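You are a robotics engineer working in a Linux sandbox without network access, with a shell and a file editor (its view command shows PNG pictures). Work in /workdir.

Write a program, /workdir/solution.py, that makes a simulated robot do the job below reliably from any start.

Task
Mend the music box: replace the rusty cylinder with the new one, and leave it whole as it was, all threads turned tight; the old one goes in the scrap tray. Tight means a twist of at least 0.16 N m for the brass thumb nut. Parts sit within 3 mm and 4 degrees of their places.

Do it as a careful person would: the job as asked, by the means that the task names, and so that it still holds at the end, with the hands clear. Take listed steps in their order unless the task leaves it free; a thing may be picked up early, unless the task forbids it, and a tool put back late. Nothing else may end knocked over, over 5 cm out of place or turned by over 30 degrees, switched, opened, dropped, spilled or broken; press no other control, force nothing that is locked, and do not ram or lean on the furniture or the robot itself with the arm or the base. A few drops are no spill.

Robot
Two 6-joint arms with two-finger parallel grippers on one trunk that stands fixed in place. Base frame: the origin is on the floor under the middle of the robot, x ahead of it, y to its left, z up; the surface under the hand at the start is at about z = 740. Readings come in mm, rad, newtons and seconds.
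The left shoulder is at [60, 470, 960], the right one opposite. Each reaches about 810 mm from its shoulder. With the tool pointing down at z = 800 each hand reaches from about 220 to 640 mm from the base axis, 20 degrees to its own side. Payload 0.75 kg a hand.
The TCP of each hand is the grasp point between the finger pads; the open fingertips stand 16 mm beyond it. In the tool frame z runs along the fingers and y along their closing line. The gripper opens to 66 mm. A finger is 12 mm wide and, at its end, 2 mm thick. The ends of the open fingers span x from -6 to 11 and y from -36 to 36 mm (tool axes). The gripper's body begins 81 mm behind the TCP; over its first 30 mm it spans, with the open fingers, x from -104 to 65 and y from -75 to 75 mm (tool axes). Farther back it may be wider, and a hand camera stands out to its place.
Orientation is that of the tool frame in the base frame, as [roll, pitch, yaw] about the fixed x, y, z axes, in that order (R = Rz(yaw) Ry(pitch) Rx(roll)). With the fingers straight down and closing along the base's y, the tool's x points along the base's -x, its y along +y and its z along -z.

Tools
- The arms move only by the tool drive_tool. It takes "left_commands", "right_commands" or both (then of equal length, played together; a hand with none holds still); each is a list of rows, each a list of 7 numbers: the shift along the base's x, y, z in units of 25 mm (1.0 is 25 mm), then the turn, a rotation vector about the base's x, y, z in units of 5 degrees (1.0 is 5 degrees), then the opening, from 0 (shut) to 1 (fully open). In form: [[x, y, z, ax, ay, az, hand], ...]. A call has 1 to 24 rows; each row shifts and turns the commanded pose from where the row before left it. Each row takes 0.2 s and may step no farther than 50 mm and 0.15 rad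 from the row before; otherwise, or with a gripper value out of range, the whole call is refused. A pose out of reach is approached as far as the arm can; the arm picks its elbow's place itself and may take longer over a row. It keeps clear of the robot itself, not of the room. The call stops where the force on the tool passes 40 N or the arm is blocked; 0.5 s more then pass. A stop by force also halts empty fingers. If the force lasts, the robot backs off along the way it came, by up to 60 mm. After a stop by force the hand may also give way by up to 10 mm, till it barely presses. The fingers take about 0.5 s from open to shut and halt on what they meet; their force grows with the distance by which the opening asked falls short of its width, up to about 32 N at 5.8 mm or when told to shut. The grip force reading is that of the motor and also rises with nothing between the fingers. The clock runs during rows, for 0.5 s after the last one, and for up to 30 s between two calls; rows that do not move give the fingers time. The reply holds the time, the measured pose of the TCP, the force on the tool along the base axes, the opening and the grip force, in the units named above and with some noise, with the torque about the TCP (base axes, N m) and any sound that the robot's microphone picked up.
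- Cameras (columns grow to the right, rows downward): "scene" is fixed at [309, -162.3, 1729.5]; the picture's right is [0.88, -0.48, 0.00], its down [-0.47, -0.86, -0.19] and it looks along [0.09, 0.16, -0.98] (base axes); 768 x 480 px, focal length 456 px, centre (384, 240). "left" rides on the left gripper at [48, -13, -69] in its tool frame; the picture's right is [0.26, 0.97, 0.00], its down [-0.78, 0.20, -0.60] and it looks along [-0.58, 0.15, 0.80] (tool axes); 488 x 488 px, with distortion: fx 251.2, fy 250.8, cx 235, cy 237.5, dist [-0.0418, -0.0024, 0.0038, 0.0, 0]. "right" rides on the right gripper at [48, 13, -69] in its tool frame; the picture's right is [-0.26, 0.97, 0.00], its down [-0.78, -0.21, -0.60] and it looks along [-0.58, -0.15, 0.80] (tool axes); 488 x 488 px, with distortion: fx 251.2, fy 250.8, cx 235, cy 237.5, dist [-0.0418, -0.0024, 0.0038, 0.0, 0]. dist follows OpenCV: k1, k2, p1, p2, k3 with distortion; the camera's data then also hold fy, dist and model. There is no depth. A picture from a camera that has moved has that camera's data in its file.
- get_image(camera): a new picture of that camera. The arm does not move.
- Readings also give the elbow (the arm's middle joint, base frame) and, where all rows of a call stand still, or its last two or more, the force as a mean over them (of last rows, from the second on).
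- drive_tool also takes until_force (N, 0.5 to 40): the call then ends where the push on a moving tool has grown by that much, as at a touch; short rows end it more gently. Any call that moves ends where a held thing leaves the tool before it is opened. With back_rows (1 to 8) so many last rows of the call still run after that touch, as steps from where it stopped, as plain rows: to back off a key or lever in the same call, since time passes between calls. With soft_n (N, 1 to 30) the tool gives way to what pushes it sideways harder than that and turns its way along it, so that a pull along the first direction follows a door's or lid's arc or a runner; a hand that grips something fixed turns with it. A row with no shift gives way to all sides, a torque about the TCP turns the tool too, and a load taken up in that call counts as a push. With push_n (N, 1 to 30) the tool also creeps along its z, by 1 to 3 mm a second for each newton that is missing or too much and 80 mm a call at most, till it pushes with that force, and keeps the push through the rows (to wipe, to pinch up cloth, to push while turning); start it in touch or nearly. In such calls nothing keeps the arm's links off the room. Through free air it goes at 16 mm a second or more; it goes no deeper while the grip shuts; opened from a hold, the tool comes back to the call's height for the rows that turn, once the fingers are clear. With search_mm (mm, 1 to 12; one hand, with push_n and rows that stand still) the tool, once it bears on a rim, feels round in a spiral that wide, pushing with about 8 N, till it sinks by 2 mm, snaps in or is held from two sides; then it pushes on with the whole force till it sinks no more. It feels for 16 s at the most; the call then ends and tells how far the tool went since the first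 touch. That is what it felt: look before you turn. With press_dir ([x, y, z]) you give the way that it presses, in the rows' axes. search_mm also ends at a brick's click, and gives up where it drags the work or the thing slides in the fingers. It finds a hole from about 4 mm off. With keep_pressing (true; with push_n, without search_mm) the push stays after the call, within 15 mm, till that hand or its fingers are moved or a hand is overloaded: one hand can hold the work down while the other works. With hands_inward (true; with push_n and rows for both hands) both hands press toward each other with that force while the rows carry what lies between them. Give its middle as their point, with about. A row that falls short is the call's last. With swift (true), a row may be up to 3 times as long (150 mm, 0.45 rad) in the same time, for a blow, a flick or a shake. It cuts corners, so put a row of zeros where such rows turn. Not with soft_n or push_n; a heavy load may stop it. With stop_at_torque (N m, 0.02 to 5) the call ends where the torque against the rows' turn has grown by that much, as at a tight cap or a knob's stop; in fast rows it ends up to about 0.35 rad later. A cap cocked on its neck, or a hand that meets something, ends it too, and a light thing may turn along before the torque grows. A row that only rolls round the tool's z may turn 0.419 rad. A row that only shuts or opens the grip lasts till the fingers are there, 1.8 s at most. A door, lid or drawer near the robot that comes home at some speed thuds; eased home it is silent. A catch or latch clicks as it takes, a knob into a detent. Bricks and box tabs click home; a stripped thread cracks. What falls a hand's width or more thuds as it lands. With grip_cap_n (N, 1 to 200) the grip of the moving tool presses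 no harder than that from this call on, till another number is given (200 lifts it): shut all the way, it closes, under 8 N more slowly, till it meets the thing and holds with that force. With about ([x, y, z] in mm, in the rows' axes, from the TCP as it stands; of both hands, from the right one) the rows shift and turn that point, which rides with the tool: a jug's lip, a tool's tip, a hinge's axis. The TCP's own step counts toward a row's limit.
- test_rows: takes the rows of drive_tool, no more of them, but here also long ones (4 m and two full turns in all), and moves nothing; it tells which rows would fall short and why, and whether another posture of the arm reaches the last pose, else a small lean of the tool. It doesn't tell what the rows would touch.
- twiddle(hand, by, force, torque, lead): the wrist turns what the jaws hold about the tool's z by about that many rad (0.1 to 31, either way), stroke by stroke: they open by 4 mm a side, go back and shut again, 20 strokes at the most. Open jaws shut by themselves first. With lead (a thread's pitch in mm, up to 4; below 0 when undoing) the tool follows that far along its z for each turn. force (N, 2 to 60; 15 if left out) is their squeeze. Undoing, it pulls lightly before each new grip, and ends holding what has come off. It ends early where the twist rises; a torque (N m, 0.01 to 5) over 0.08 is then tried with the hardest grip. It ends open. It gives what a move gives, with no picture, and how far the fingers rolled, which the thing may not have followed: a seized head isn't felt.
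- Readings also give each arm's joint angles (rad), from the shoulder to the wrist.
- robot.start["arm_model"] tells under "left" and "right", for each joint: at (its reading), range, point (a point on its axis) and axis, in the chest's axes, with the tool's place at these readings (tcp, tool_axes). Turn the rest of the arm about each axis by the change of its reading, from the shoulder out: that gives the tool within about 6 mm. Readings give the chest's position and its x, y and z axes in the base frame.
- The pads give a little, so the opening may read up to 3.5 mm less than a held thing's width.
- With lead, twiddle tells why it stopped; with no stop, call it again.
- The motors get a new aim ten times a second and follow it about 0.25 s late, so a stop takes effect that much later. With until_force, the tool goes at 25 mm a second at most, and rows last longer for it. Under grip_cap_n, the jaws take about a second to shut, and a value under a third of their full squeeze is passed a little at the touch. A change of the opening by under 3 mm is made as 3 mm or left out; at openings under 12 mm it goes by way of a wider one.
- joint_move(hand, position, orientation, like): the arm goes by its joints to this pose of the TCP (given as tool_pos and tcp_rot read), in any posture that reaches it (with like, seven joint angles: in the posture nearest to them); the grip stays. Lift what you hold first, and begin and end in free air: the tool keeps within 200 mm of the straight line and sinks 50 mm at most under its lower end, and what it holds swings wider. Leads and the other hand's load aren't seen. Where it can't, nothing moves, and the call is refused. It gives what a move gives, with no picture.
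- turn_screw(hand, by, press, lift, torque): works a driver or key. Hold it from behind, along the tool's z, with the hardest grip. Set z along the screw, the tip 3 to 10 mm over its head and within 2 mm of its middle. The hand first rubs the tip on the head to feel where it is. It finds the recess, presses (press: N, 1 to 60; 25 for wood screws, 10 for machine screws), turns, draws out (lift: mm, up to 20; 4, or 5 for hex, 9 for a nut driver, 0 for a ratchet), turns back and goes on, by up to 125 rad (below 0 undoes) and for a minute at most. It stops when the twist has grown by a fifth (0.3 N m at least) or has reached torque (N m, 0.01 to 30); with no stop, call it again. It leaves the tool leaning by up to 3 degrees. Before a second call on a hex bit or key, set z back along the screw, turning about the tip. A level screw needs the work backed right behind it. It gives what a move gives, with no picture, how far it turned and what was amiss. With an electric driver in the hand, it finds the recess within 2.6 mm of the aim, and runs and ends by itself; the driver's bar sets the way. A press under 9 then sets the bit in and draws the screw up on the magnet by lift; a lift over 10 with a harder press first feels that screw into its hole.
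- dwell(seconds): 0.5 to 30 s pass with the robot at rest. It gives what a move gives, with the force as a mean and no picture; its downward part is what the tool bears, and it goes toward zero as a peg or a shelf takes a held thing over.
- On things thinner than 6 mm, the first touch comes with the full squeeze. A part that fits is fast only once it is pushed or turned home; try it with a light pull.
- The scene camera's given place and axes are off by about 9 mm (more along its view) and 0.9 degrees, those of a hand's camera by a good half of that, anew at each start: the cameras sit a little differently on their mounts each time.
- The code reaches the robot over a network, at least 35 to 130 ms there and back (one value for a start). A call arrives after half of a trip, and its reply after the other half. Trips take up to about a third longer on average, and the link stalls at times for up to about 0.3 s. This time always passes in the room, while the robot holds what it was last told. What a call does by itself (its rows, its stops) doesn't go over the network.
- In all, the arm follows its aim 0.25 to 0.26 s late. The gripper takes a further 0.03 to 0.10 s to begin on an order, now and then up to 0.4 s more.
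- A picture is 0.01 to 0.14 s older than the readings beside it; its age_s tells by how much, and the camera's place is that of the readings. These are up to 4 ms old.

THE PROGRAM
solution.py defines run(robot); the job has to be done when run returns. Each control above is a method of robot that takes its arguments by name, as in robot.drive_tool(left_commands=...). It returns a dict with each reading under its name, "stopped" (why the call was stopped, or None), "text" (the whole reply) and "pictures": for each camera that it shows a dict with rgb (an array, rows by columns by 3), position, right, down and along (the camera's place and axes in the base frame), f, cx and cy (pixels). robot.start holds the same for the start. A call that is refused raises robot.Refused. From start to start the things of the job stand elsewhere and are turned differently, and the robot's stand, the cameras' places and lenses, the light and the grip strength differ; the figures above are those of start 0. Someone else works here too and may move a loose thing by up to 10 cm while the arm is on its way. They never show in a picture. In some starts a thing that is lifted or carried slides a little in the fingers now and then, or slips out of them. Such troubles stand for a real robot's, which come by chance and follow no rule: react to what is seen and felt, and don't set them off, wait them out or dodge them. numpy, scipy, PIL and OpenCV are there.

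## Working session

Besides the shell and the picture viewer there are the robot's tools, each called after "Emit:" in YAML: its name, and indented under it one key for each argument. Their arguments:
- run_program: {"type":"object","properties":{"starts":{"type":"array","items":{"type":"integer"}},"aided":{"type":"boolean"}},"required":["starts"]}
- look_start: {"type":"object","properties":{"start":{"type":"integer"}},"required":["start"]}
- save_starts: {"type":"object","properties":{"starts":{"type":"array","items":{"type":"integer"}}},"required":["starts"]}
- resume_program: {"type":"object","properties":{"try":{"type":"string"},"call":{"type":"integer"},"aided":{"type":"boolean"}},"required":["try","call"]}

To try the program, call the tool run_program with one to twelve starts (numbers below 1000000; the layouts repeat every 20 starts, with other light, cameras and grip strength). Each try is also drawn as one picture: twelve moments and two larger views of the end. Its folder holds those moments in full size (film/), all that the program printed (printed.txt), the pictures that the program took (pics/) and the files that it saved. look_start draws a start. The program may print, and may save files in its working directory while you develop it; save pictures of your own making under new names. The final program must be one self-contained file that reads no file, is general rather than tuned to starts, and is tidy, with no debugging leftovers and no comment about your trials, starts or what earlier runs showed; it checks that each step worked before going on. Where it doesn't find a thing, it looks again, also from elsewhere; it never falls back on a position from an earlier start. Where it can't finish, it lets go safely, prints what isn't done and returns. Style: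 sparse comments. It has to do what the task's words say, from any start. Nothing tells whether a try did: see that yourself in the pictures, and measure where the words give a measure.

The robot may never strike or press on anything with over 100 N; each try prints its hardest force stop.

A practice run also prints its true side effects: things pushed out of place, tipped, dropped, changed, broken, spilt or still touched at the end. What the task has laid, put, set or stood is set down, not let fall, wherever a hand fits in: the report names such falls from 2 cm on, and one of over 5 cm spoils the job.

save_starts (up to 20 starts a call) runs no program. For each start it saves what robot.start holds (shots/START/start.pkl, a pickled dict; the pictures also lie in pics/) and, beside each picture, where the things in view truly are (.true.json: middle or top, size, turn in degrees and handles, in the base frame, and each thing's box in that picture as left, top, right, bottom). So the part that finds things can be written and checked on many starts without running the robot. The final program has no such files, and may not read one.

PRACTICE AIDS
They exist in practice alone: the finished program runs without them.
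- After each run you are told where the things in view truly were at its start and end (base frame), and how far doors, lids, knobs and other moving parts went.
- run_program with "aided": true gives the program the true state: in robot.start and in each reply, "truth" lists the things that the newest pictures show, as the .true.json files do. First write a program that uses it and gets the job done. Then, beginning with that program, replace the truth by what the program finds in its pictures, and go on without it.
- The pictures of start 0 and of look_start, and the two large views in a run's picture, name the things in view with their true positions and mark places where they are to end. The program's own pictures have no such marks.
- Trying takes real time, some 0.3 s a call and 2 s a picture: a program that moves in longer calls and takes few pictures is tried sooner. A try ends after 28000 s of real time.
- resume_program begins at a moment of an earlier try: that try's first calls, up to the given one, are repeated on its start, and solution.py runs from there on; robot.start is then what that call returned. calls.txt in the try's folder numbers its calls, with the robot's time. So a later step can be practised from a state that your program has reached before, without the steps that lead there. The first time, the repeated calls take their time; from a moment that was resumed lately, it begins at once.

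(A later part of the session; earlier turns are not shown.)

```bash
cd /workdir; cat src/f_job.py
```

```text
NUT_GRIP = (0, 0, 29.5)
NUT_GRIPS = [Grip(cost, hand_down(NUT_GRIP, heading), 24.8, opening)
             for cost, opening in ((0, 36), (3, 30)) for heading in np.arange(12) * np.pi / 6]
AXLE_GRIPS = [Grip(0, hand_down((x, 0, 10), heading), 5.6, 18) for x, heading in ((51, np.pi), (-53, 0))]
MOST_LEAN = 0.72
STROKE = 5.3
LIFT = 11.5
TWIST_WANTED, TWIST_ENOUGH = 0.22, 0.185


def cylinder_grips(shifts=(0, -10, 10, -20, 20)):
    return [Grip(cost + abs(x) / 10, hand_down((2 + x, 0, 11), heading), 25.4, opening)
            for cost, opening in ((0, 38), (3, 31)) for x in shifts for heading in (0, np.pi)]


def bridge_grips(leans=(0,), skews=(0,)):
    return [Grip(5 * abs(lean) + 60 * abs(skew),
                 backed(hand_down((0, 0, 19.5), heading, lean) * Pose(R=rot([skew, 0, 0])), 9.0), 11.4, 30)
            for heading, lean, skew in itertools.product((0, np.pi), leans, skews)]


def quarter_turns(pose):
    return np.round(np.arctan2(*pose.R[2, 1:]) * 2 / np.pi)


def beam_grips(pose):
    """Grips across a fallen bridge's beam from the side that is up, also shifted or leaning to keep clear."""
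    quarter, grips = quarter_turns(pose), []
    width, extra = 8.2 if quarter % 2 else 11.4, 22 * (quarter != 0)
    skews = (0, -0.22, 0.22) if quarter else (0, -0.22, 0.22, -0.44, 0.44)
    for x, lean, skew, depth, (cost, room), heading in itertools.product(
            (0, -12, 12, -24, 24), (0, -0.2, 0.2, -0.4, 0.4), skews, (9, 12, 14), ((0, 18), (3, 9)), (0, np.pi)):
        beam = Pose((x, 0, 19.4), rot([-quarter * np.pi / 2, 0, 0])) * hand_down((0, 0, 0), heading, lean)
        tool = backed(beam * Pose(R=rot([skew, 0, 0])), depth)
        cost += extra + abs(x) / 2.5 + 5 * abs(lean) + 25 * abs(skew) + depth - 9
        grips.append(Grip(cost, tool, width, width + room, backed(beam, depth).inv() * tool))
    return grips


def foot_grips(pose):
    """Grips along one foot of an overturned bridge. Those that let the hand turn it farthest come first."""
    quarter, grips = quarter_turns(pose), []
    rolls = {0: [], 1: [(0, 1.24), (18, 1.9), (19, 1.57)], 2: [(0, 2.7), (0, -2.7), (4, np.pi)]}[abs(quarter)]
    for (cost, roll), depth, x, heading in itertools.product(rolls, (9, 13), (-70.5, 70.5), (-np.pi / 2, np.pi / 2)):
        foot = Pose((x, 0, 2.4), rot([-np.sign(quarter) * roll, 0, 0])) * hand_down((0, 0, 0), heading)
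        grips.append(Grip(cost + depth - 9, foot * Pose((-3.5, 0, -depth)), 46.8, 60))
    return grips


def fallen_nut_grips(tilt):
    """Grips across the head or stem of a nut tipped about its y axis. Leaning ones let the hand turn it farther."""
    grips = []
    for (cost, height, width, opening), lean, depth, heading in itertools.product(
            ((0, 21.4, 24.8, 36), (3, 21.4, 24.8, 30), (2, 7.0, 14.3, 23)),
            (MOST_LEAN, 0.6, 0.4, 0.2, 0, -0.35, -0.65), (8, 12), (0, np.pi)):
        if height > 16 or tilt - lean > 1.55:
            cost += 30 * (max(tilt - lean, MOST_LEAN) - max(tilt - MOST_LEAN, MOST_LEAN)) + abs(lean) + (depth - 8) / 2
            tool = Pose(height * UP, rot([0, lean - tilt, 0])) * hand_down(depth * UP, heading) * Pose((-2.5, 0, 0))
            grips.append(Grip(cost, tool, width, opening))
    return grips


class Job(Bench):
    def __init__(self, robot):
        super().__init__(robot)
        self.arm, self.helper = self.cell.arms
        self.course, self.way = [], []

    def steps(self):
        first, second = self.nuts
        return [('find the music box, the new cylinder and the tray', self.survey),
                ('take the cover off', self.take_cover_off),
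                ('draw the case within reach', lambda: self.slide_case(self.course)),
                ('undo the first thumb nut', lambda: self.unscrew(first)),
                ('undo the second thumb nut', lambda: self.unscrew(second)),
                ('take the bridge off', self.take_bridge_off),
                ('put the rusty cylinder in the scrap tray', self.scrap_old),
                ('fit the new cylinder', self.fit_new),
                ('fit the bridge', self.fit_bridge),
                ('tighten the first thumb nut', lambda: self.screw_on(first)),
                ('tighten the second thumb nut', lambda: self.screw_on(second)),
                ('slide the case back', lambda: self.slide_case(self.course[::-1])),
                ('put the cover on', self.fit_cover),
                ('take the hands away', lambda: self.retire(self.busy))]

    def attempt(self, step):
        """Does a step. After a mishap it frees the hands, finds what has fallen and starts the step over."""
        for tries_left in range(5, -1, -1):
            try:
                self.free_hands()
                for part in self.parts:
                    if part.lost:
                        below = part.pose(part.middle) * (1, 1, 0) + MAT_Z * UP
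                        self.find(self.handiest(below), part, below, 130)
                return step()
            except Exception as mishap:
                if not tries_left:
                    raise Failed(str(mishap)) from mishap
                print(f'Starting the step over: {mishap}')

    def free_hands(self):
        for arm in self.cell.arms:
            self.feel(arm)
            if self.held(arm):
                self.park(self.held(arm), arm.pose.p)
            elif arm.grip < 1:
                self.back_off(arm, max(arm.opening + 12 * (arm.grip == 0), 30))

    def give_up(self):
        """Puts down what is held, at the worst straight below the hand, and takes the hands away."""
        for again in range(3):
                for arm in filter(self.held, self.cell.arms if again else ()):
                    self.creep(arm, arm.pose.raised(TABLE_Z - arm.pose.p[2]))
                    self.held(arm).set(self.held(arm).pose)
                self.free_hands()
                return self.busy and self.retire(self.busy)

    def survey(self):
        self.overviews = self.overviews or self.cell.locate()
        self.find(self.helper, self.tray, np.array([0, -230, MAT_Z]), 220)
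        self.find(self.helper, self.new, np.array([-40, -230, MAT_Z]), 220, [self.helper.view])
        views = self.find(self.arm, self.cover, np.array([20, 100, MAT_Z + 100]), 200)
        under = self.cover.pose * COVER_SEAT.inv()
        fits = [self.fit(self.case, views, flat(*under.p[:2], MAT_Z, under.yaw + turn), self.case.spread(1.5))
                for turn in (0, np.pi)]
        self.case.set(max(fits, key=lambda f: f.share).pose)
        for part in (self.cover, self.bridge, self.old, *self.nuts):
            part.set(self.case.pose * part.seat, self.case)
        self.plan()

    def plan(self):
        """Chooses a course that brings the case within reach. Drawn straight across its length, it would tip."""
        home, things = self.case.pose, self.things(*self.group(self.case), self.cover)
        tools = [seat * hand_down(NUT_GRIP, 0) for seat in NUT_SEATS] + [CYLINDER_SEAT * cylinder_grips()[0].tool]
        room = min(12, clearance([(CASE, home)], things) - 0.5)
        inward = unit(np.r_[self.arm.foot - home.p[:2], 0])

        def strain(shift):
            stretch = max(self.arm.stretch(home.moved(shift) * tool) for tool in tools)
            return (max(stretch - 550, 0) / 4) ** 2 + 8 * max(stretch - 582, 0) ** 2

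        def toil(legs):
            askew = np.maximum(np.abs(unit(legs) @ home.R[:, 1]) - 0.72, 0) + np.maximum(0.72 - unit(legs) @ inward, 0)
            return np.linalg.norm(legs, axis=-1) * 0.5 + (40 + 1000 * askew) * legs.any(-1)

        def passing(a, b):
            return [home.moved(shift) for shift in np.linspace(b, a, int(np.linalg.norm(b - a) / 12) + 2)]

        def clear(a, b):
            return all(off_mat(pose(CASE.skin)).max() < 0 and clearance([(CASE, pose)], things, 20) > room
                       for pose in passing(a, b))

        ends = np.array(list(itertools.product(range(-200, 57, 8), range(-40, 265, 8), [0])))
        corners = [0 * UP] + [corner for corner in np.array(list(itertools.product(
            range(0, 49, 12), range(48, 145, 24), [0]))) if unit(corner) @ inward > 0.4 and clear(0 * UP, corner)]
        costs = np.array([toil(corner) + toil(ends - corner) for corner in corners]) + [strain(end) for end in ends]
        for i, j in zip(*np.unravel_index(np.argsort(costs, axis=None), costs.shape)):
            corner, end = corners[i], ends[j]
            if np.all(corner == end) or clear(corner, end):
                self.course = [home, home.moved(corner), home.moved(end)]
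                self.way = [(CASE, pose) for pose in (passing(corner, end) + passing(0 * UP, corner))[::2] + [home]]
                return

    def fetch(self, arm, part, grips, then=(), rise=25):
        """Picks a part up. If it lies out of this hand's reach, the other one first puts it between them."""
        if part.shape is not CYLINDER:
            self.stand_up(part, grips)
        elif not part.carrier:
            self.unhem(part, grips)
        other = self.helper if arm is self.arm else self.arm
        if self.nearest_arm(part.pose.p) is other and self.best_grip(arm, part, grips, [part.pose])[0] > 8:
            self.pick(other, part, grips, rise=rise)
            holds = [(other, [part.as_held]), (arm, grips[:2])]
            between = (arm.foot + other.foot) / 2 + (255, 0)
            self.put(other, part, self.free_spot(part, between, np.pi / 8 * np.arange(-6, 7), holds))
        self.pick(arm, part, grips, then, rise)

    def roll_to_suit(self, arm, cylinder, grips):
        """A cylinder looks the same however it is rolled: takes it to be rolled as suits the hand. Tells the cost."""
        roll = np.arctan2(cylinder.pose.R[2, 1], cylinder.pose.R[2, 2])
        poses = [cylinder.pose * Pose(R=rot([angle - roll, 0, 0])) for angle in (0, -0.3, 0.3, -0.56, 0.56)]
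        costs = [6 * pose.tilt + self.best_grip(arm, cylinder, grips, [pose])[0] for pose in poses]
        cylinder.set(poses[np.argmin(costs)])
        return min(costs)

    def unhem(self, cylinder, grips):
        """If a cylinder lies hard against something, takes it into the open by its axle."""
        arm = self.nearest_arm(cylinder.pose.p)
        if self.roll_to_suit(arm, cylinder, AXLE_GRIPS) + 35 < self.roll_to_suit(arm, cylinder, grips):
            self.roll_to_suit(arm, cylinder, AXLE_GRIPS)
            self.pick(arm, cylinder, AXLE_GRIPS)
            self.park(cylinder, cylinder.pose.p)

    def fallen_grips(self, part):
        if part is self.bridge:
            return foot_grips(part.pose) + beam_grips(part.pose)
        tilt = part.pose.tilt
        if 0.3 < tilt < 2.9:
            part.set(Pose(part.pose.p, rot(np.arctan2(*part.pose.R[1::-1, 2]) * UP) @ rot([0, tilt, 0])))
            spins = [(10 * abs(spin), spin) for spin in (0, -0.3, 0.3, -0.55, 0.55)]
        else:
            spins = [(0, spin) for spin in np.arange(8) * np.pi / 4]
        return [grip._replace(cost=grip.cost + cost, tool=flat(0, 0, 0, spin) * grip.tool)
                for grip in fallen_nut_grips(tilt) for cost, spin in spins]

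    def best_arm(self, part, grips):
        """The least cost at which a hand can take a part, and that hand."""
        return min(((self.best_grip(arm, part, grips, [part.pose])[0] + 4 * (arm is self.helper), arm)
                    for arm in self.cell.arms), key=lambda item: item[0])

    def stand_up(self, part, usual_grips):
        """Sets a fallen nut or bridge upright and in the clear, in as many goes as the wrist needs."""
        for goes in range(6):
            upright = part.pose.tilt < (0.1 if part is self.bridge else 0.3)
            if part.carrier or upright and (goes or self.best_arm(part, usual_grips)[0] < 12):
                return
            grips = self.fallen_grips(part)
            self.pick(self.best_arm(part, grips)[1], part, grips)
            self.park(part, part.pose.p)
        raise Failed(f'the fallen {part.name} does not stand up')

    def knob_grips(self):
        out = self.arm.bearing(self.case.pose.p) - self.case.pose.yaw
        return [Grip(6 * lean + abs(turn), backed(hand_down((0, 0, 87.7), out + turn, lean), 3.3), 20.0, 46)
                for lean in (0, 0.12, 0.24, 0.36, 0.48) for turn in (0, -0.5, 0.5)]

    def park(self, part, near):
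        """Puts a held part aside, out of the way of the work to come."""
        arm, keep_free = part.carrier, [(hand_shape(50), self.course[-1] * CYLINDER_SEAT * cylinder_grips()[0].tool)]
        turns, rest, holds = 0.4 * np.arange(-4, 5) if part.period else [0], None, []
        if part is self.cover:
            near, keep_free = np.array([20, MAT_CENTRE[1] + MAT_HALF[1] + 70]), keep_free + self.way
        elif part is self.bridge and part.local.tilt < 2.2:
            roll = np.arctan2(*-part.local.R[2, 1:])
            part.grip = part.grip._replace(opening=part.grip.width + 8)
            turns = np.pi / 6 * np.arange(-5, 7)
            rest = tipped(BRIDGE, roll - np.sign(roll) * MOST_LEAN)
            if rest.tilt > 0.7:
                side = tipped(BRIDGE, np.sign(roll) * ON_ITS_SIDE)
                rest = max(rest, side, key=lambda pose: pose.tilt)
                holds = [(arm, [grip._replace(tool=rest.inv() * side * grip.tool) for grip in foot_grips(side)[:4]])]
        elif part in self.nuts and part.local.tilt < 2.9:
            part.local = part.local * flat(0, 0, 0, np.arctan2(*part.local.R[2, 1::-1]))
            turns = np.pi / 6 * np.arange(-5, 7)
            rest = tipped(NUT, pitch=max(np.pi - part.local.tilt - MOST_LEAN, 0))
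            if rest.tilt > 0.3:
                next_grips = fallen_nut_grips(rest.tilt)[:2]
                holds = [(arm, [grip._replace(tool=grip.tool.moved(25 * rest.R[2])) for grip in next_grips])]
        self.put(arm, part, self.free_spot(part, near, turns, [(arm, [part.as_held])] + holds, keep_free, rest))

    def take_cover_off(self):
        self.pick(self.arm, self.cover, self.knob_grips(), rise=80 if self.cover.carrier else 40)
        self.plan()
        self.park(self.cover, None)

    def slide_case(self, course):
        """Draws the case over the board by its bridge, along what is left of a course."""
        arm, case, goal = self.arm, self.case, course[-1]
        for _ in range(3):
            left = np.linalg.norm(goal.p - case.pose.p)
            stops = [stop for stop in course[1:] if np.linalg.norm(goal.p - stop.p) < left - 18]
            if not stops:
                return
            grips = bridge_grips((0, 0.15, -0.15, 0.3, -0.3, 0.45, -0.45), (0, 0.07, -0.07, 0.14, -0.14))
            self.reach_for(arm, self.bridge, grips, [stop * BRIDGE_SEAT for stop in stops])
            if self.close(arm, self.bridge):
                level, width = arm.pose.p[2], arm.opening
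                for stop in stops:
                    if not self.draw(stop, level, width):
                        break
                arm.relax()
            self.let_go(arm, self.bridge, carrier=case)
            self.track(arm, case)
        if np.linalg.norm(goal.p - case.pose.p) > 30:
            raise Failed('the case does not slide')

    def draw(self, goal, level, width):
        """The hand bears half the weight, so that the board stays put, and leads sideways, where the arm is soft."""
        arm, case, board = self.arm, self.case, Pose()
        way = unit(goal.p - case.pose.p)
        for _ in range(90):
            before, left = arm.pose, goal.p - case.pose.p
            out = unit(np.r_[before.p[:2] - arm.foot, 0])
            axes = np.array([out, np.cross(UP, out), UP]).T
            if left @ out * np.sign(way @ out) < min(1.0, 4 - np.linalg.norm(left) / 2):
                return True
            off = left - left @ way * way
            aim, pull = unit(off + min(left @ way + 8, 35) * way) @ axes, -arm.force @ axes
            lead = (6.5 * aim + np.clip(0.15 * off @ axes, -2, 2) + LIFT * UP - pull) * (0, 2.2, 0.2)
            lead[2] = min(lead[2], level + 3.5 - before.p[2])
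            step = aim * min(np.linalg.norm(left), 8) * (abs(lead[1]) < 7 and lead[2] < 1.2)
            turn = np.clip(0.3 * wrap(goal.yaw - case.pose.yaw), -0.012, 0.012) * step.any()
            stopped = arm.nudge(np.r_[axes @ (step + lead), 0, 0, turn * (abs(arm.get('torque')[2]) < 0.2)])
            moved = (arm.pose.p - before.p) * (1, 1, 0)
            if stopped or abs(arm.opening - width) > 1.3 or np.linalg.norm(board.p) > 14:
                break
            if np.linalg.norm(moved) > 1:
                view = arm.snap()
                shift = self.cell.follow_board(arm, view, moved)
                board = shift * board
                if off_mat(self.cover.pose.p) > 0:
                    self.cover.set(shift * self.cover.pose)
                case.set(shift * case.pose.moved(moved))
                if not self.accept(case, self.fit(case, [arm.look(view)], case.pose, case.spread(4)), 0.3):
                    break
        return False

    def wrist_at(self, point, angle):
        """The upright tool at a point, turned so that the last joint stands at this angle."""
        tool = hand_down(point, self.arm.bearing(point))
        q = self.arm.joints_for(tool)
        if q is None:
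            raise Failed('a thumb nut is out of reach')
        return hand_down(point, self.arm.bearing(point) + angle - q[5])

    def on_stud(self, nut):
        """Whether a nut is on its stud. If so, it goes with the case."""
        off = (self.case.pose * nut.seat).inv() * nut.pose
        if np.linalg.norm(off.p[:2]) > 3 or abs(off.p[2] - 3) > 5.5 or off.tilt > 0.25:
            return False
        nut.set(self.case.pose * nut.seat.raised(off.p[2]), self.case)
        return True

    def reach_for_stud(self, nut, angle):
        tool = nut.pose.inv() * self.wrist_at(nut.pose(NUT_GRIP), angle)
        self.reach_for(self.arm, nut, [NUT_GRIPS[0]._replace(tool=tool)])

    def regrip(self, nut, angle):
        """Lets go of a nut on its stud, winds the wrist back above it and takes it again. Tells how high it stands."""
        arm = self.arm
        arm.set_grip(NUT_GRIPS[0].opening)
        arm.move(arm.pose.raised(19), step=8.0)
        if abs(angle - arm.q[5]) > 0.05:
            arm.roll(angle - arm.q[5])
        self.track(arm, self.case, 1.5)
        fit = self.fit(nut, [arm.view], nut.pose, (0.5, 0.5, 2.0, 0, 0, 0))
        nut.local = nut.local.raised(0.5 * (fit.pose.p[2] - nut.pose.p[2]))
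        tool = self.wrist_at(nut.pose(NUT_GRIP), angle)
        if np.linalg.norm((tool.p - arm.pose.p)[:2]) > 12 or not self.approach(arm, tool):
            arm.move(arm.pose.raised(19), step=8.0)
            self.reach_for_stud(nut, angle)
        if not self.close(arm, nut):
            nut.set(nut.pose)
            nut.lost = True
            raise Failed('the fingers do not close on a thumb nut')
        return nut.local.p[2] - nut.seat.p[2]

    def comes_off(self):
        """Tries the held nut with a light pull."""
        arm, start = self.arm, self.arm.pose
        arm.move(start.raised(1.5))
        for _ in range(8):
            if arm.force[2] < -7.5:
                break
            if arm.pose.p[2] > start.p[2] + 4:
                return True
            arm.nudge(np.r_[1.5 * UP, 0, 0, 0])
        arm.relax()
        return False

    def unscrew(self, nut):
        if self.on_stud(nut):
            self.turn_off(nut)
        else:
            self.fetch(self.arm, nut, NUT_GRIPS)
        self.park(nut, self.case.pose(nut.seat.p) + (0, 140, 0))

    def turn_off(self, nut):
        arm = self.arm
        self.reach_for_stud(nut, -STROKE / 2)
        for _ in range(14):
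            height = self.regrip(nut, -STROKE / 2)
            arm.roll(STROKE)
            nut.local = nut.seat.raised(min(height + STROKE / 2 / np.pi, 6.5))
            between_pads = Pose(arm.pose.inv()(nut.pose.p) * (1, 0, 1), NUT_GRIPS[0].tool.R)
            if height > 4.9 and self.comes_off():
                nut.set(arm.pose * between_pads, arm)
                return self.lift(arm, 20)
        raise Failed('a thumb nut does not come off')

    def take_bridge_off(self):
        self.fetch(self.arm, self.bridge, bridge_grips(), rise=30)
        self.park(self.bridge, self.case.pose.p + (0, 140, 0))

    def scrap_old(self):
        arm, old = self.helper, self.old
        self.fetch(arm, old, cylinder_grips([0]) if old.carrier else cylinder_grips(), rise=40)
        for _ in range(3):
            self.travel(arm, self.within_reach(arm, self.tray_spot() * old.local.inv(), 70))
            if self.track(arm, self.tray) < 10:
                break
        self.put(arm, old, self.tray_spot())
        self.track(arm, self.tray, view=arm.view)
        if np.any(np.abs((self.tray.pose.inv() * old.pose)([(-58, 0, 0), (58, 0, 0)])) > (94, 54, 26)):
            raise Failed('the rusty cylinder does not lie in the tray')

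    def tray_spot(self):
        tray, old = self.tray.pose, self.old
        beds = [tray * flat(x, y, TRAY_FLOOR, yaw) * LYING * Pose(R=rot([roll, 0, 0]))
                for x, y, yaw, roll in itertools.product((0, -15, 15), (0, -12, 12), (0, np.pi), (0, -0.3, 0.3))]
        return min(beds, key=lambda bed: self.effort(self.helper, old, bed, old.as_held) + 15 * bed.tilt
                   + np.linalg.norm(bed.p[:2] - tray.p[:2]) / 10 + 0.1 * abs(wrap(bed.yaw - old.pose.yaw)))

    def fit_new(self):
        self.fetch(self.arm, self.new, cylinder_grips(), [self.case.pose * CYLINDER_SEAT])
        self.install(self.arm, self.new, 19, 45)

    def fit_bridge(self):
        self.fetch(self.arm, self.bridge, bridge_grips(), [self.case.pose * BRIDGE_SEAT])
        self.install(self.arm, self.bridge, 13, 30)

    def start_nut(self, nut):
        """Sets a nut on its stud and gives it a first turn, till it holds against a light pull."""
        arm = self.arm
        self.fetch(arm, nut, NUT_GRIPS)
        for _ in range(4):
            tool = self.wrist_at((self.case.pose * nut.seat)(NUT_GRIP), STROKE / 2)
            self.seat(arm, nut, 8, 30, 6.5, (tool * nut.local).yaw - self.case.pose.yaw)
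            if nut.local.tilt < np.pi - 0.1:
                self.lift(arm, 20)
                raise Failed('a thumb nut sits askew in the fingers')
            arm.nudge(np.r_[-1.5 * UP, 0, 0, 0])
            arm.roll(-STROKE, stop_at_torque=0.12)
            self.feel(arm)
            if not self.comes_off():
                return nut.set(self.case.pose * nut.seat.raised(5.7), self.case)
            self.lift(arm, 20)
        raise Failed('a thumb nut does not take on its thread')

    def twist(self):
        readings = [self.arm.get('torque')[2]]
        for _ in range(2):
            self.arm.rest(1)
            readings.append(self.arm.get('torque')[2])
        return np.mean(readings)

    def tighten(self, idle):
        """Turns the held nut on in small steps till it is tight or the pads slip. Tells the twist reached."""
        arm, twists = self.arm, [0.0]
        start = arm.pose
        for _ in range(20):
            arm.roll(-0.05)
            twists.append(self.twist() - idle)
            if np.mean(twists[-2:]) > TWIST_WANTED or np.linalg.norm((arm.pose.p - start.p)[:2]) > 2.0:
                break
        return np.convolve(twists, [0.5, 0.5], 'valid').max()

    def screw_on(self, nut):
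        arm, idle, stops, least = self.arm, [0.03], 0, TWIST_WANTED
        if self.on_stud(nut) and nut.local.p[2] < nut.seat.p[2] + 4.5:
            self.reach_for_stud(nut, STROKE / 2)
        else:
            if nut.carrier:
                self.unscrew(nut)
            self.start_nut(nut)
        for _ in range(18):
            height = self.regrip(nut, STROKE / 2)
            low = height < 2.1
            if stops and low:
                twist = self.tighten(max(np.median(idle), 0.02))
                if twist > least:
                    return self.let_go(arm, nut, carrier=self.case)
                stops, least = (stops, max(least - 0.02, TWIST_ENOUGH)) if twist > 0.06 else (0, least)
                continue
            if stops > 2:
                self.unscrew(nut)
                raise Failed('a thumb nut binds on its thread')
            start = arm.q[5]
            stops = stops + 1 if arm.roll(-STROKE, 0.13 if low else 0.4, stop_at_torque=0.08) else 0
            nut.local = nut.seat.raised(max(height - (start - arm.q[5]) / 2 / np.pi, 0))
            if not (low or stops):
                idle.append(self.twist())
        raise Failed('a thumb nut does not turn tight')

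    def fit_cover(self):
        self.pick(self.arm, self.cover, self.knob_grips(), [self.case.pose * COVER_SEAT])
        self.install(self.arm, self.cover, 6.2, 80)


def run(robot):
    job = Job(robot)
    steps = job.steps()
    for done, (_, step) in enumerate(steps):
        try:
            job.attempt(step)
        except Failed as reason:
            job.give_up()
            print(f'Gave up: {reason}. Not done: {"; ".join(what for what, _ in steps[done:])}.')
            return
    print('The music box is mended and the rusty cylinder is in the scrap tray.')
```

```bash
cd /workdir; cat src/e_bench.py
```

```text
# A way to hold a part: the tool's pose in the part's axes, the width held, the opening to go round it,
# and how the closing pads will turn the part.
Grip = collections.namedtuple('Grip', 'cost tool width opening skew', defaults=[Pose()])


class Part:
    """A loose thing. It lies by itself or rides with a carrier: a hand or another part."""

    def __init__(self, name, shape, period, seat=None, rests=(Pose(),), loose=(0, 1, 0)):
        """period: the yaw after which it looks the same; loose: how it can turn between the pads."""
        self.name, self.shape, self.period, self.seat, self.rests = name, shape, period, seat, rests
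        self.loose = np.r_[1, 0, 1, loose]
        self.lever = np.abs(shape.skin[:, 0]).max()
        self.middle = (shape.skin[:, 2].min() + shape.skin[:, 2].max()) / 2 * UP
        self.carrier = self.local = self.grip = None
        self.lost, self.least_share = False, 0.33

    @property
    def pose(self):
        return self.carrier.pose * self.local if self.carrier else self.local

    @property
    def as_held(self):
        return self.grip._replace(cost=0, tool=self.local.inv())

    def set(self, pose, carrier=None):
        self.carrier, self.local = carrier, carrier.pose.inv() * pose if carrier else pose

    def spread(self, size, play=0.0):
        """Freedom to shift by size on its support, and by play off it."""
        turns = np.array([play * (self.shape is not CYLINDER), play, size]) / max(self.lever, 25)
        return np.r_[size, size, play, turns]

    def apart(self, a, b):
        if not self.period:
            return np.linalg.norm(a([0 * UP, 2 * self.middle]) - b([0 * UP, 2 * self.middle]), axis=1).max()
        return np.linalg.norm(a(self.shape.skin) - b(self.shape.skin), axis=1).max()


def backed(pose, distance):
    return pose * Pose((0, 0, -distance))


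def colours(views, points):
    return np.vstack([view.sample(uv)[view.sees(uv)] for view in views for uv in [view.project(points)]])


def drum_hue(views, pose):
    """About 0.2 for rust and 0.6 for brass."""
    c = colours(views, pose(list(itertools.product(range(-28, 39, 6), (-6, 0, 6), [0]))))
    return np.median(np.arctan2(c[:, 1] - c[:, 2], c[:, 0] - c[:, 2])) if len(c) else np.pi


class Bench:
    """What is known of the things on the board, and how the hands get about among them."""

    def __init__(self, robot):
        self.cell = Cell(robot)
        self.case = Part('case', CASE, 2 * np.pi)
        self.cover = Part('cover', COVER, np.pi, COVER_SEAT, loose=(1, 1, 1))
        self.bridge = Part('bridge', BRIDGE, np.pi, BRIDGE_SEAT, BRIDGE_RESTS)
        self.nuts = [Part('thumb nut', NUT, 0, seat, NUT_RESTS, (0, 0, 0)) for seat in NUT_SEATS]
        self.old, self.new = [Part(f'{age} cylinder', CYLINDER, 2 * np.pi, CYLINDER_SEAT, [LYING])
                              for age in ('rusty', 'new')]
        self.tray = Part('scrap tray', TRAY, np.pi)
        self.parts = [self.case, self.cover, self.bridge, *self.nuts, self.old, self.new, self.tray]
        self.overviews, self.bad_spots, self.busy = [], [], None

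    def others(self, *without):
        return [(p.shape, p.pose) for p in self.parts if p.local and not p.lost and p not in without]

    def things(self, *without):
        return [(FITTINGS, Pose()), (BACKDROP, Pose()), (TRUNK, self.cell.base)] + self.others(*without)

    def group(self, part):
        """The part with all that moves along with it."""
        root = self.case if part.carrier is self.case else part
        return [p for p in self.parts if root in (p, p.carrier)]

    def held(self, arm):
        return next((p for p in self.parts if p.carrier is arm), None)

    def nearest_arm(self, point):
        return min(self.cell.arms, key=lambda arm: np.linalg.norm(arm.foot - point[:2]))

    def fit(self, part, views, guess, spread, frame=None):
        along = [p for p in self.group(part) if p is not part and part in (self.case, self.cover)]
        things = [(p.shape, guess * part.pose.inv() * p.pose) for p in along] + self.others(part, *along)
        frame = frame or flat(*guess(part.middle), guess.yaw)
        return Fit(views, part.shape, guess, spread, things + [(FITTINGS, Pose())], frame)

    def floor(self, part, point):
        """The level on which a part would lie there: table, board or tray."""
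        if part.seat and self.tray.local and np.all(np.abs(self.tray.pose.inv()(point)[:2]) < (92, 52)):
            return MAT_Z + TRAY_FLOOR
        return ground(point)

    def guesses(self, part, views, centre, radius):
        """Level poses in which a part might lie near centre: on the board, on the case or in its seat."""
        others, box = self.others(*self.group(part)), (centre[:2] - radius, centre[:2] + radius)
        levels, floor, guesses = [0], self.floor(part, centre), []
        if part is self.cover:
            levels = [0, COVER_SEAT.p[2]] if self.case.local else [COVER_SEAT.p[2]]
        if part.seat and self.case.local and CASE.distance(self.case.pose.inv()([centre]))[0] < radius + 30:
            levels += CASE_LEVELS if part is not self.cover else ()
            seat = self.case.pose * part.seat.raised(6.5 * (part in self.nuts))
            guesses += [seat] if np.abs(seat.p - centre)[:2].max() < radius + 15 else []
        for level in levels:
            found = scan(views, part.shape, [rest.raised(floor + level) for rest in part.rests], *box, part.period,
                         others)[:12]
            found += [guess * flat(0, 0, 0, np.pi) for guess in found[:2] if part.period > np.pi]
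            guesses += [guess.raised(self.floor(part, guess.p) - floor) for guess in found
                        if not level or not self.case.local or clearance([(part.shape, guess)], others) < 4]
        if part is self.new:
            guesses += [flat(*cradle, yaw) for cradle in CRADLES for yaw in (-np.pi / 2, np.pi / 2)
                        if np.abs(cradle - centre)[:2].max() < radius + 15]
        return [guess for guess in guesses if clearance([(part.shape, guess)], others) > -7]

    def search_askew(self, part, views, centre, radius, hints):
        """Matches for a part that leans on something. As they are free to turn, they count for a little less."""
        things, fits = self.things(part), []

        def gap(pose):
            return min(clearance([(part.shape, pose)], things), headroom([(part.shape, pose)]))

        found = scan(views[-1:], part.shape, [pose.raised(MAT_Z) for pose in LEANING[part.shape]],
                     centre[:2] - radius, centre[:2] + radius, part.period, self.others(part), 4)
        found = [guess for guess in found[:50] if abs(gap(guess)) < 16][:10]
        for guess in [*hints, *found, *(guess * flat(0, 0, 0, np.pi) for guess in found[:3] if part.period > np.pi)]:
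            sight = unit(views[-1].pose.p - guess(part.middle))
            across = unit(np.cross(sight, guess.R[:, 0]))
            fit = self.fit(part, views, guess, (5, 5, 12, 0.15 * (part.shape is not CYLINDER), 0.12, 0.05),
                           Pose(guess(part.middle), np.c_[np.cross(across, sight), across, sight]))
            fit.share -= 0.05
            fits += [fit] if abs(gap(fit.pose)) < 7 else []
        return fits

    def search(self, part, views, centre, radius, hints=()):
        """Matches for a part near centre, the best first, one for each place."""
        def merit(fit):
            return fit.share * min(fit.count / (0.45 * len(part.shape.points)), 1)

        guesses = self.guesses(part, views, centre, radius) if views else []
        fits = [self.fit(part, views, guess, part.spread(5)) for guess in guesses]
        if views and part.local and part.shape in LEANING and all(merit(f) < 0.47 for f in fits):
            hints = [*hints, *(fit.pose for fit in sorted(fits, key=merit)[-2:])]
            fits += self.search_askew(part, views, centre, min(radius, 130), hints)
        if part.shape is CYLINDER:
            fits = [f for f in fits if abs(drum_hue(views, f.pose) - (0.07 if part is self.old else 0.77)) < 0.35]
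        taken, matches = [pose(part.middle) for shape, pose in self.others(part) if shape is part.shape], []
        for fit in sorted(fits, key=merit, reverse=True):
            if all(np.linalg.norm(fit.pose(part.middle) - point) > 18 for point in taken):
                taken.append(fit.pose(part.middle))
                matches.append(fit)
        return matches

    def accept(self, part, fit, least):
        if fit.share < least or fit.count < 40:
            return False
        pose = fit.pose
        if part.local and part.period == np.pi and abs(wrap(pose.yaw - part.pose.yaw)) > np.pi / 2:
            pose = pose * flat(0, 0, 0, np.pi)
        if part.carrier is self.case:
            under = pose * part.local.inv()
            self.case.set(flat(*under.p[:2], self.case.pose.p[2], under.yaw))
        part.set(pose, part.carrier)
        part.lost = False
        return True

    def look_at(self, arm, point, distance, turn=0.0, slant=-0.2):
        """Takes a picture in which the point lies clear of the fingers."""
        held = self.held(arm)
        movers = [(hand_shape(round(FULL_OPEN)), Pose())] + ([(held.shape, held.local)] if held else [])
        leans = sorted(np.arange(-0.2, 0.7, 0.16), key=lambda lean: abs(lean - slant))
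        for more, swing, lean in itertools.product((0, 40, 80), (turn, turn / 2), leans):
            tool = hand_down((0, 0, 0), arm.bearing(point) + swing, lean)
            tool.p = point - (distance + more) * unit(tool.R @ (-0.25, 0, 1)) - tool(arm.mount().p)
            tool.p[2] = max(tool.p[2], 815 if self.case.local and not (held or self.cover.lost) else 905)
            if arm.stretch(tool) < 570 and arm.joints_for(tool) is not None and clearance(
                    [(shape, tool * at) for shape, at in movers], self.things(held)) > 18:
                arm.grip = 0.0 if held else 1.0
                self.travel(arm, tool)
                return [arm.look()]
        return []

    def examine(self, arm, part, fit):
        """Looks at a match from above and from two sides. Gives the best match there with the pictures."""
        views = []
        for turn, slant in ((0, -0.2), (1.1, 0.28), (-1.1, 0.28)):
            point = fit.pose(part.middle)
            views += self.look_at(arm, point, 130 + 0.6 * part.lever, turn, slant)
            fit = next(iter(self.search(part, views, point, 26, [fit.pose])), None)
            if fit is None or fit.share < 0.27:
                return []
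        askew = self.fit(part, views, fit.pose, part.spread(6, 10))
        askew = self.fit(part, views, askew.pose, part.spread(3, 4))
        askew.share -= 0.07
        return [(askew if askew.share > fit.share and fit.share < 0.45 else fit, views)]

    def find(self, arm, part, centre, radius, views=()):
        """Searches near centre, then all over the board, asking less as it goes on. Gives close pictures."""
        views, tried, matches = list(views), [], []
        board = sorted(itertools.product((-90, 90), range(-350, 560, 180), [MAT_Z]),
                       key=lambda place: np.linalg.norm(place - centre))
        places = [(centre, None)] * bool(views) + [(centre + (dx, dy, 0), turn) for dx, dy, turn in (
            (0, 0, 0), (40, -60, 0.6), (40, 60, -0.6), (-80, 0, 0))] + [(np.array(place), 0) for place in board]
        for n, (place, turn) in enumerate(places):
            if turn is not None:
                arm = arm if self.held(arm) or n < 4 else self.handiest(place)
                views = views[-1:] + self.look_at(arm, place, 230 + 0.6 * part.lever, turn)
            least = max((0.41 if part.period else 0.45) - 0.025 * n, 0.33)
            for fit in self.search(part, views, place, max(radius, min(50 * n, 180)))[:3]:
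                point = fit.pose(part.middle)
                if fit.share > 0.3 and all(np.linalg.norm(point - other) > 20 for other in tried):
                    tried.append(point)
                    matches += self.examine(arm if self.held(arm) else self.handiest(point), part, fit)
                for match, close in sorted(matches, key=lambda item: -item[0].share):
                    if self.accept(part, match, least):
                        return close
        raise Failed(f'the {part.name} is not to be found')

    def handiest(self, point):
        """The hand at work, unless the point lies too far from it."""
        if self.busy and np.linalg.norm(self.busy.foot - point[:2]) < 600:
            return self.busy
        return self.nearest_arm(point)

    def track(self, arm, part, size=4.0, view=None):
        """Looks at a resting part, or at the case it sits in. Tells how far off it was thought to be."""
        part = part if part is self.cover else part.carrier or part
        view, before = view or arm.look(), part.pose
        fit = self.fit(part, [view], before, part.spread(size)).temper(part.spread(0.4))
        if fit.share < 0.4:
            wide = self.fit(part, [view], before, part.spread(14))
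            fit = wide if wide.share > fit.share + 0.06 else fit
        if self.accept(part, fit, part.least_share - 0.07 * (self.held(arm) is self.cover)):
            return part.apart(part.pose, before)
        self.find(arm, part, before(part.middle) * (1, 1, 0) + MAT_Z * UP, 120, [view])
        if part.apart(part.pose, fit.pose) < 2:
            part.least_share = max(fit.share - 0.05, 0.15)
        return np.inf

    def feel(self, arm):
        part = self.held(arm)
        if part and arm.opening < part.grip.width - 5:
            part.set(part.pose)
            part.lost = True
            raise Failed(f'the {part.name} has slipped from the fingers')

    def inspect(self, arm, view):
        """Finds how the held part sits in the fingers."""
        self.feel(arm)
        part = self.held(arm)
        fit = self.fit(part, [view], part.pose, part.loose * (2, 0, 3, 0.02, 0.05, 0.05), view.tool)
        fit.temper((0.6, 0, 4.0, 0.005, 0.008, 0.008))
        if fit.share < 0.45:
            spread = part.loose * (8, 0, 8, 0.05, 0, 0.15) + (0, 0, 0, 0, 0.3, 0)
            wide = self.fit(part, [view], part.pose, spread, view.tool)
            fit = wide if wide.share > fit.share + 0.05 else fit
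        if fit.share > 0.25:
            part.set(fit.pose, arm)

    def route(self, arm, stops, q, movers):
        """The least gap on straight ways from joints q through these poses."""
        things, least = self.things(self.held(arm)), 40.0
        for stop in stops:
            a, goal = arm.true_chain(q)[0], arm.joints_for(stop)
            n = int(max(np.linalg.norm(stop.p - a.p) / 15, np.abs(goal - q).max() / 0.12)) + 2
            for t in np.linspace(0, 1, n):
                tool = Pose(a.p + t * (stop.p - a.p), arm.true_chain(q + t * (goal - q))[0].R)
                placed = [(shape, tool * at) for shape, at in movers]
                least = min(least, clearance(placed, things, 20), headroom(placed))
            q = goal
        return least

    def travel(self, arm, goal):
        """Goes to a pose by the lowest way that keeps the hand and its load clear of everything."""
        if arm.joints_for(goal) is None:
            raise Failed(f'the {arm.name} hand cannot reach its work')
        if self.busy not in (None, arm):
            self.retire(self.busy)
        part, start, self.busy = self.held(arm), arm.pose, arm
        movers = [(hand_shape(round(max(arm.opening, arm.grip * FULL_OPEN))), Pose())]
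        movers += [(part.shape, part.local)] if part else []
        stops = [goal]
        if self.route(arm, stops, arm.q, movers) < 12:
            for level in np.arange(max(start.p[2], goal.p[2]), 1050, 12):
                stops = [self.above(arm, start, level), self.above(arm, goal, level), goal]
                if self.route(arm, stops[1:2], arm.joints_for(stops[0]), movers) > 14:
                    break
        for stop in stops:
            if np.abs(stop.minus(arm.pose) / [3, 3, 3, 0.02, 0.02, 0.02]).max() > 1:
                stopped = arm.move(stop, step=20.0 if part else 30.0)
                self.feel(arm)
                if stopped:
                    raise Failed(f'the {arm.name} hand was stopped on its way')

    def above(self, arm, pose, level):
        """The pose lifted to a level, and drawn in as far as the arm's reach asks."""
        pose = pose.raised(level - pose.p[2])
        for _ in range(40):
            if arm.stretch(pose) < 594 and arm.joints_for(pose) is not None:
                return pose
            pose = pose.moved(np.r_[unit(arm.foot - pose.p[:2]) * (4 if arm.stretch(pose) > 400 else -4), 0])
        raise Failed(f'the {arm.name} hand finds no way')

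    def retire(self, arm):
        arm.grip = 1.0
        self.travel(arm, self.cell.base * hand_down((300, 330 if arm is self.cell.left else -330, 1000), 0))

    def effort(self, arm, part, pose, grip, room=0):
        """What speaks against a grip on a part at a pose: a stretched arm, or other things close to the hand."""
        tool = pose * grip.tool
        hand = [(hand_shape(round(grip.opening + room)), tool)]
        in_reach = max(arm.stretch(tool.raised(50)), arm.stretch(backed(tool, 30))) < 597
        q = arm.joints_for(tool) if in_reach and headroom(hand) > 0.5 else None
        if q is None:
            return np.inf
        gap = min(clearance(hand, self.things(part), 8), headroom(hand))
        cramp = np.maximum(0.25 - np.minimum(q - arm.limits[:, 0], arm.limits[:, 1] - q), 0).sum()
        cramp += 3 * max(0.4 - q[4], 0)
        return (max(arm.stretch(tool) - 540, 0) / 25) ** 2 + max(6 - gap, 0) ** 2 / 6 + 14 * max(-gap, 0) + 10 * cramp

    def best_grip(self, arm, part, grips, poses, room=0):
        """The grip that costs least at all these poses of the part, with its cost."""
        least, best = np.inf, grips[0]
        for grip in sorted(grips, key=lambda grip: grip.cost):
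            if grip.cost < least:
                cost = grip.cost + sum(self.effort(arm, part, pose, grip, room) for pose in poses)
                least, best = min((least, best), (cost, grip), key=lambda item: item[0])
        return least, best

    def reach_for(self, arm, part, grips, then=()):
        """Puts the open fingers round a part, looking again on the way. then: poses it is to be brought to."""
        tilt, blocked = part.pose.tilt, 0
        for _ in range(6):
            cost, grip = self.best_grip(arm, part, grips, [part.pose, *then])
            if cost > 100 or blocked > 2 or abs(part.pose.tilt - tilt) > 0.25:
                break
            arm.grip, part.grip = 1.0, grip
            self.travel(arm, self.within_reach(arm, part.pose * grip.tool, 60))
            if self.track(arm, part) > 10:
                continue
            arm.grip = grip.opening / FULL_OPEN
            arm.move(backed(part.pose * grip.tool, 26), step=12.0)
            if self.track(arm, part, 2.0) > 5:
                continue
            roomy = self.effort(arm, part, part.pose, grip) < 5
            if self.approach(arm, part.pose * grip.tool, 13.0 if roomy else 24.0):
                return
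            arm.move(backed(part.pose * grip.tool, 30), step=6.0)
            alike = [g.width == grip.width and np.abs(g.tool.R - grip.tool.R).max() < 0.15 for g in grips]
            grips, blocked = [g._replace(cost=g.cost + 8 * same) for g, same in zip(grips, alike)], blocked + 1
        raise Failed(f'the {arm.name} hand does not get round the {part.name}')

    def within_reach(self, arm, tool, distance):
        return self.above(arm, backed(tool, distance), backed(tool, distance).p[2])

    def close(self, arm, part):
        arm.set_grip(0)
        if abs(arm.opening - part.grip.width) > 3:
            arm.rest()
        return abs(arm.opening - part.grip.width) < 3

    def back_off(self, arm, opening):
        arm.set_grip(opening)
        arm.move(self.within_reach(arm, arm.pose, 35), step=12.0)
        arm.grip = 1.0
        arm.move(self.within_reach(arm, arm.pose, 25))

    def let_go(self, arm, part, pose=None, carrier=None):
        part.set(pose or part.pose, carrier)
        self.back_off(arm, part.grip.opening)

    def pick(self, arm, part, grips, then=(), rise=25):
        for _ in range(4):
            self.reach_for(arm, part, grips, then)
            if self.close(arm, part):
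                off = (arm.pose.inv() * part.pose * part.grip.tool).minus(Pose())
                part.set(arm.pose * Pose().moved(off * part.loose) * part.grip.skew * part.grip.tool.inv(), arm)
                self.inspect(arm, arm.look())
                return self.lift(arm, rise)
            self.back_off(arm, max(part.grip.opening, arm.opening + 6))
        raise Failed(f'the fingers do not close on the {part.name}')

    def lift(self, arm, rise):
        start, part = arm.pose, self.held(arm)
        for height, step in ((min(rise, 16), 3.0), (rise, 12.0)):
            if start.p[2] + height > arm.pose.p[2] + 4:
                stopped = arm.move(self.above(arm, start, start.p[2] + height), step=step)
                self.feel(arm)
                if stopped:
                    arm.move(start, step=3.0)
                    self.let_go(arm, part)
                    raise Failed(f'the {part.name} does not come free')

    def creep(self, arm, goal, way=-UP, push=3.5, guided=1.0, beyond=4.0, play=0 * UP):
        """Goes on to a pose in short steps, till something holds the hand back by push. Tells how far is left.

        On the last, guided stretch it steers only along the direction play."""
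        friction, force, left = [0.0], 0.0, (goal.p - arm.pose.p) @ way
        for _ in range(60):
            if force > push or left < -beyond:
                break
            e = goal.minus(arm.pose) - np.r_[left * way, 0, 0, 0]
            step = 0.6 * e * (np.abs(e) > [0.3, 0.3, 0.3, 0.009, 0.009, 0.003]) * (force < 2.5)
            if left <= guided:
                step = np.r_[step[:3] @ play * play, 0, 0, 0]
            stopped = arm.nudge(step + np.r_[np.clip(left / 3, 1.2, 2.5) * way, 0, 0, 0])
            self.feel(arm)
            left, before = (goal.p - arm.pose.p) @ way, left
            if stopped:
                return left
            force = -arm.force @ way - max(np.median(friction[-5:]), 0)
            if before - left > 0.8 and force < push + 3:
                friction.append(-arm.force @ way)
                force = 0.0
        if force > 2:
            arm.nudge(np.r_[(1 - force) / 2.2 * way, 0, 0, 0])
        return left

    def approach(self, arm, goal, distance=9.0):
        """Brings the open fingers the last way to a pose; tells whether nothing was in their way."""
        return (arm.move(backed(goal, distance), step=4.0) is None
                and self.creep(arm, goal, goal.R[:, 2], 6.0, 0.0, -0.9) < 1.5)

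    def clutter(self, points):
        """The share of these points at which the first pictures do not show plain wood."""
        c = colours(self.overviews, points)
        plain = (c[:, 0] > 1.08 * c[:, 2]) & (c[:, 1] > c[:, 2]) | (c[:, 1] > 240)
        return 1 - plain.sum() / max(len(c), len(points) / 2)

    def free_spot(self, part, near, turns, holds, keep_free=(), rest=None):
        """A roomy place near a point where each (arm, grips) can get at the part. What rolls stays off the edges."""
        things, skin = self.things(part) + self.bad_spots + list(keep_free), part.shape.skin
        rest = rest or part.rests[0]
        hand = hand_shape(round(part.grip.opening + 14)), rest.raised(MAT_Z) * part.local.inv()
        rest = rest.raised(max(1 - headroom([hand]), 0))
        taken = np.vstack([pose(shape.skin) for shape, pose in things])
        taken = cKDTree(taken[taken[:, 2] < MAT_Z + rest(skin)[:, 2].max() + 12, :2])
        outline = skin[::len(skin) // 40]
        ranked = []
        for x, y, turn in itertools.product(range(-170, 171, 12), range(-400, 600, 12), turns):
            if all(230 < np.hypot(*(arm.foot - (x, y))) < 570 for arm, _ in holds):
                spot = flat(x, y, ground((x, y)), part.pose.yaw + turn) * rest
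                out = off_mat(spot(outline))
                if out.max() < -10 or (part is self.cover and out.min() > 12):
                    room = min(taken.query(spot(outline)[:, :2], distance_upper_bound=40)[0].min(),
                               np.abs(out).min() + 18)
                    cost = np.hypot(*(near[:2] - (x, y))) + 30 * abs(turn) + 0.3 * max(40 - room, 0) ** 2
                    cost += max(off_mat(spot.p) + 80, 0) * {CYLINDER: 3, NUT: 1}.get(part.shape, 0)
                    ranked += [(cost, spot)] if room > 8 else []
        best = (np.inf, None)
        for cost, spot in sorted(ranked, key=lambda item: item[0]):
            cost += 1000 * self.clutter(spot(outline * (1.1, 1.1, 0))) if off_mat(spot.p) > 0 else 0
            if cost < best[0] and clearance([(part.shape, spot)], things) > 6:
                efforts = [self.best_grip(arm, part, grips, [spot], 14)[0] for arm, grips in holds]
                if efforts[0] < 60:
                    best = min(best, (cost + 40 * sum(efforts), spot), key=lambda item: item[0])
        if best[1] is None:
            raise Failed(f'there is no room to put the {part.name} down')
        return best[1]

    def put(self, arm, part, spot):
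        """Sets the held part down, lets go and looks where it has come to rest."""
        self.travel(arm, spot.raised(25) * part.local.inv())
        self.inspect(arm, arm.look())
        tool = spot * part.local.inv()
        doubt = min(6 + 6 * sum(shape is part.shape for shape, _ in self.bad_spots), 18)
        reached = arm.joints_for(tool.raised(doubt + 3)) is not None
        if reached:
            arm.move(tool.raised(doubt + 3), step=4.0)
        if not reached or self.creep(arm, tool) > doubt:
            self.bad_spots.append((part.shape, spot))
            self.lift(arm, 25)
            raise Failed(f'something is in the way of the {part.name}')
        part.set(spot.moved(part.pose.minus(spot) * (1, 1, 0, 0, 0, 1)))
        self.let_go(arm, part)
        if spot.tilt < 0.05:
            self.track(arm, part)
        else:
            self.find(arm, part, spot.p, 60, [arm.look()])

    def seat(self, arm, part, entry, clear, rest=0.0, yaw=0.0):
        """Lowers the held part onto its seat in the case. It enters at height entry and comes to rest at rest."""
        def goal(height, trial=(0, 0, 0)):
            seat = flat(*trial[:2], height) * part.seat * flat(0, 0, 0, yaw + trial[2] / part.lever)
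            return self.case.pose * seat * part.local.inv()

        def check(size):
            view = arm.look()
            self.inspect(arm, view)
            return self.track(arm, self.case, size, view) < 6

        for trial in 1.1 * np.vstack([np.zeros((2, 3)), np.kron(np.eye(3)[[1, 0, 2]], [[1], [-1]])]):
            if np.linalg.norm((goal(0).p - arm.pose.p)[:2]) > 8:
                self.travel(arm, goal(clear))
                if not check(4.0):
                    continue
            arm.move(goal(entry + 13, trial), step=5.0)
            if check(2.0):
                play = self.case.pose.R[:, 0] * (part.shape is CYLINDER)
                left = self.creep(arm, goal(rest, trial), push=7.0, guided=entry - rest + 0.6, play=play)
                if left < 1.4 + (entry - rest) / 8:
                    return
                self.lift(arm, entry + 22 - rest - left)
        raise Failed(f'the {part.name} does not go into its place')

    def install(self, arm, part, entry, clear):
        """Seats the held part, lets go and looks whether it lies in its place."""
        self.seat(arm, part, entry, clear)
        self.let_go(arm, part, self.case.pose * part.seat, self.case)
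        views, case = [arm.look()], self.case
        self.accept(case, self.fit(case, views, case.pose, case.spread(2)).temper(case.spread(0.4)), 0.36)
        fit = self.fit(part, views, part.pose, part.spread(3, 4)).temper(part.spread(0.5, 0.3) + (1.5, 0, 0, 0, 0, 0))
        if fit.share < 0.3 or part.apart(fit.pose, part.pose) > 2.2:
            part.set(fit.pose)
            self.find(arm, part, part.pose.p, 40, views)
            if part.apart(part.pose, case.pose * part.seat) > 2.2:
                raise Failed(f'the {part.name} does not lie in its place')
            part.set(case.pose * part.seat, case)
```

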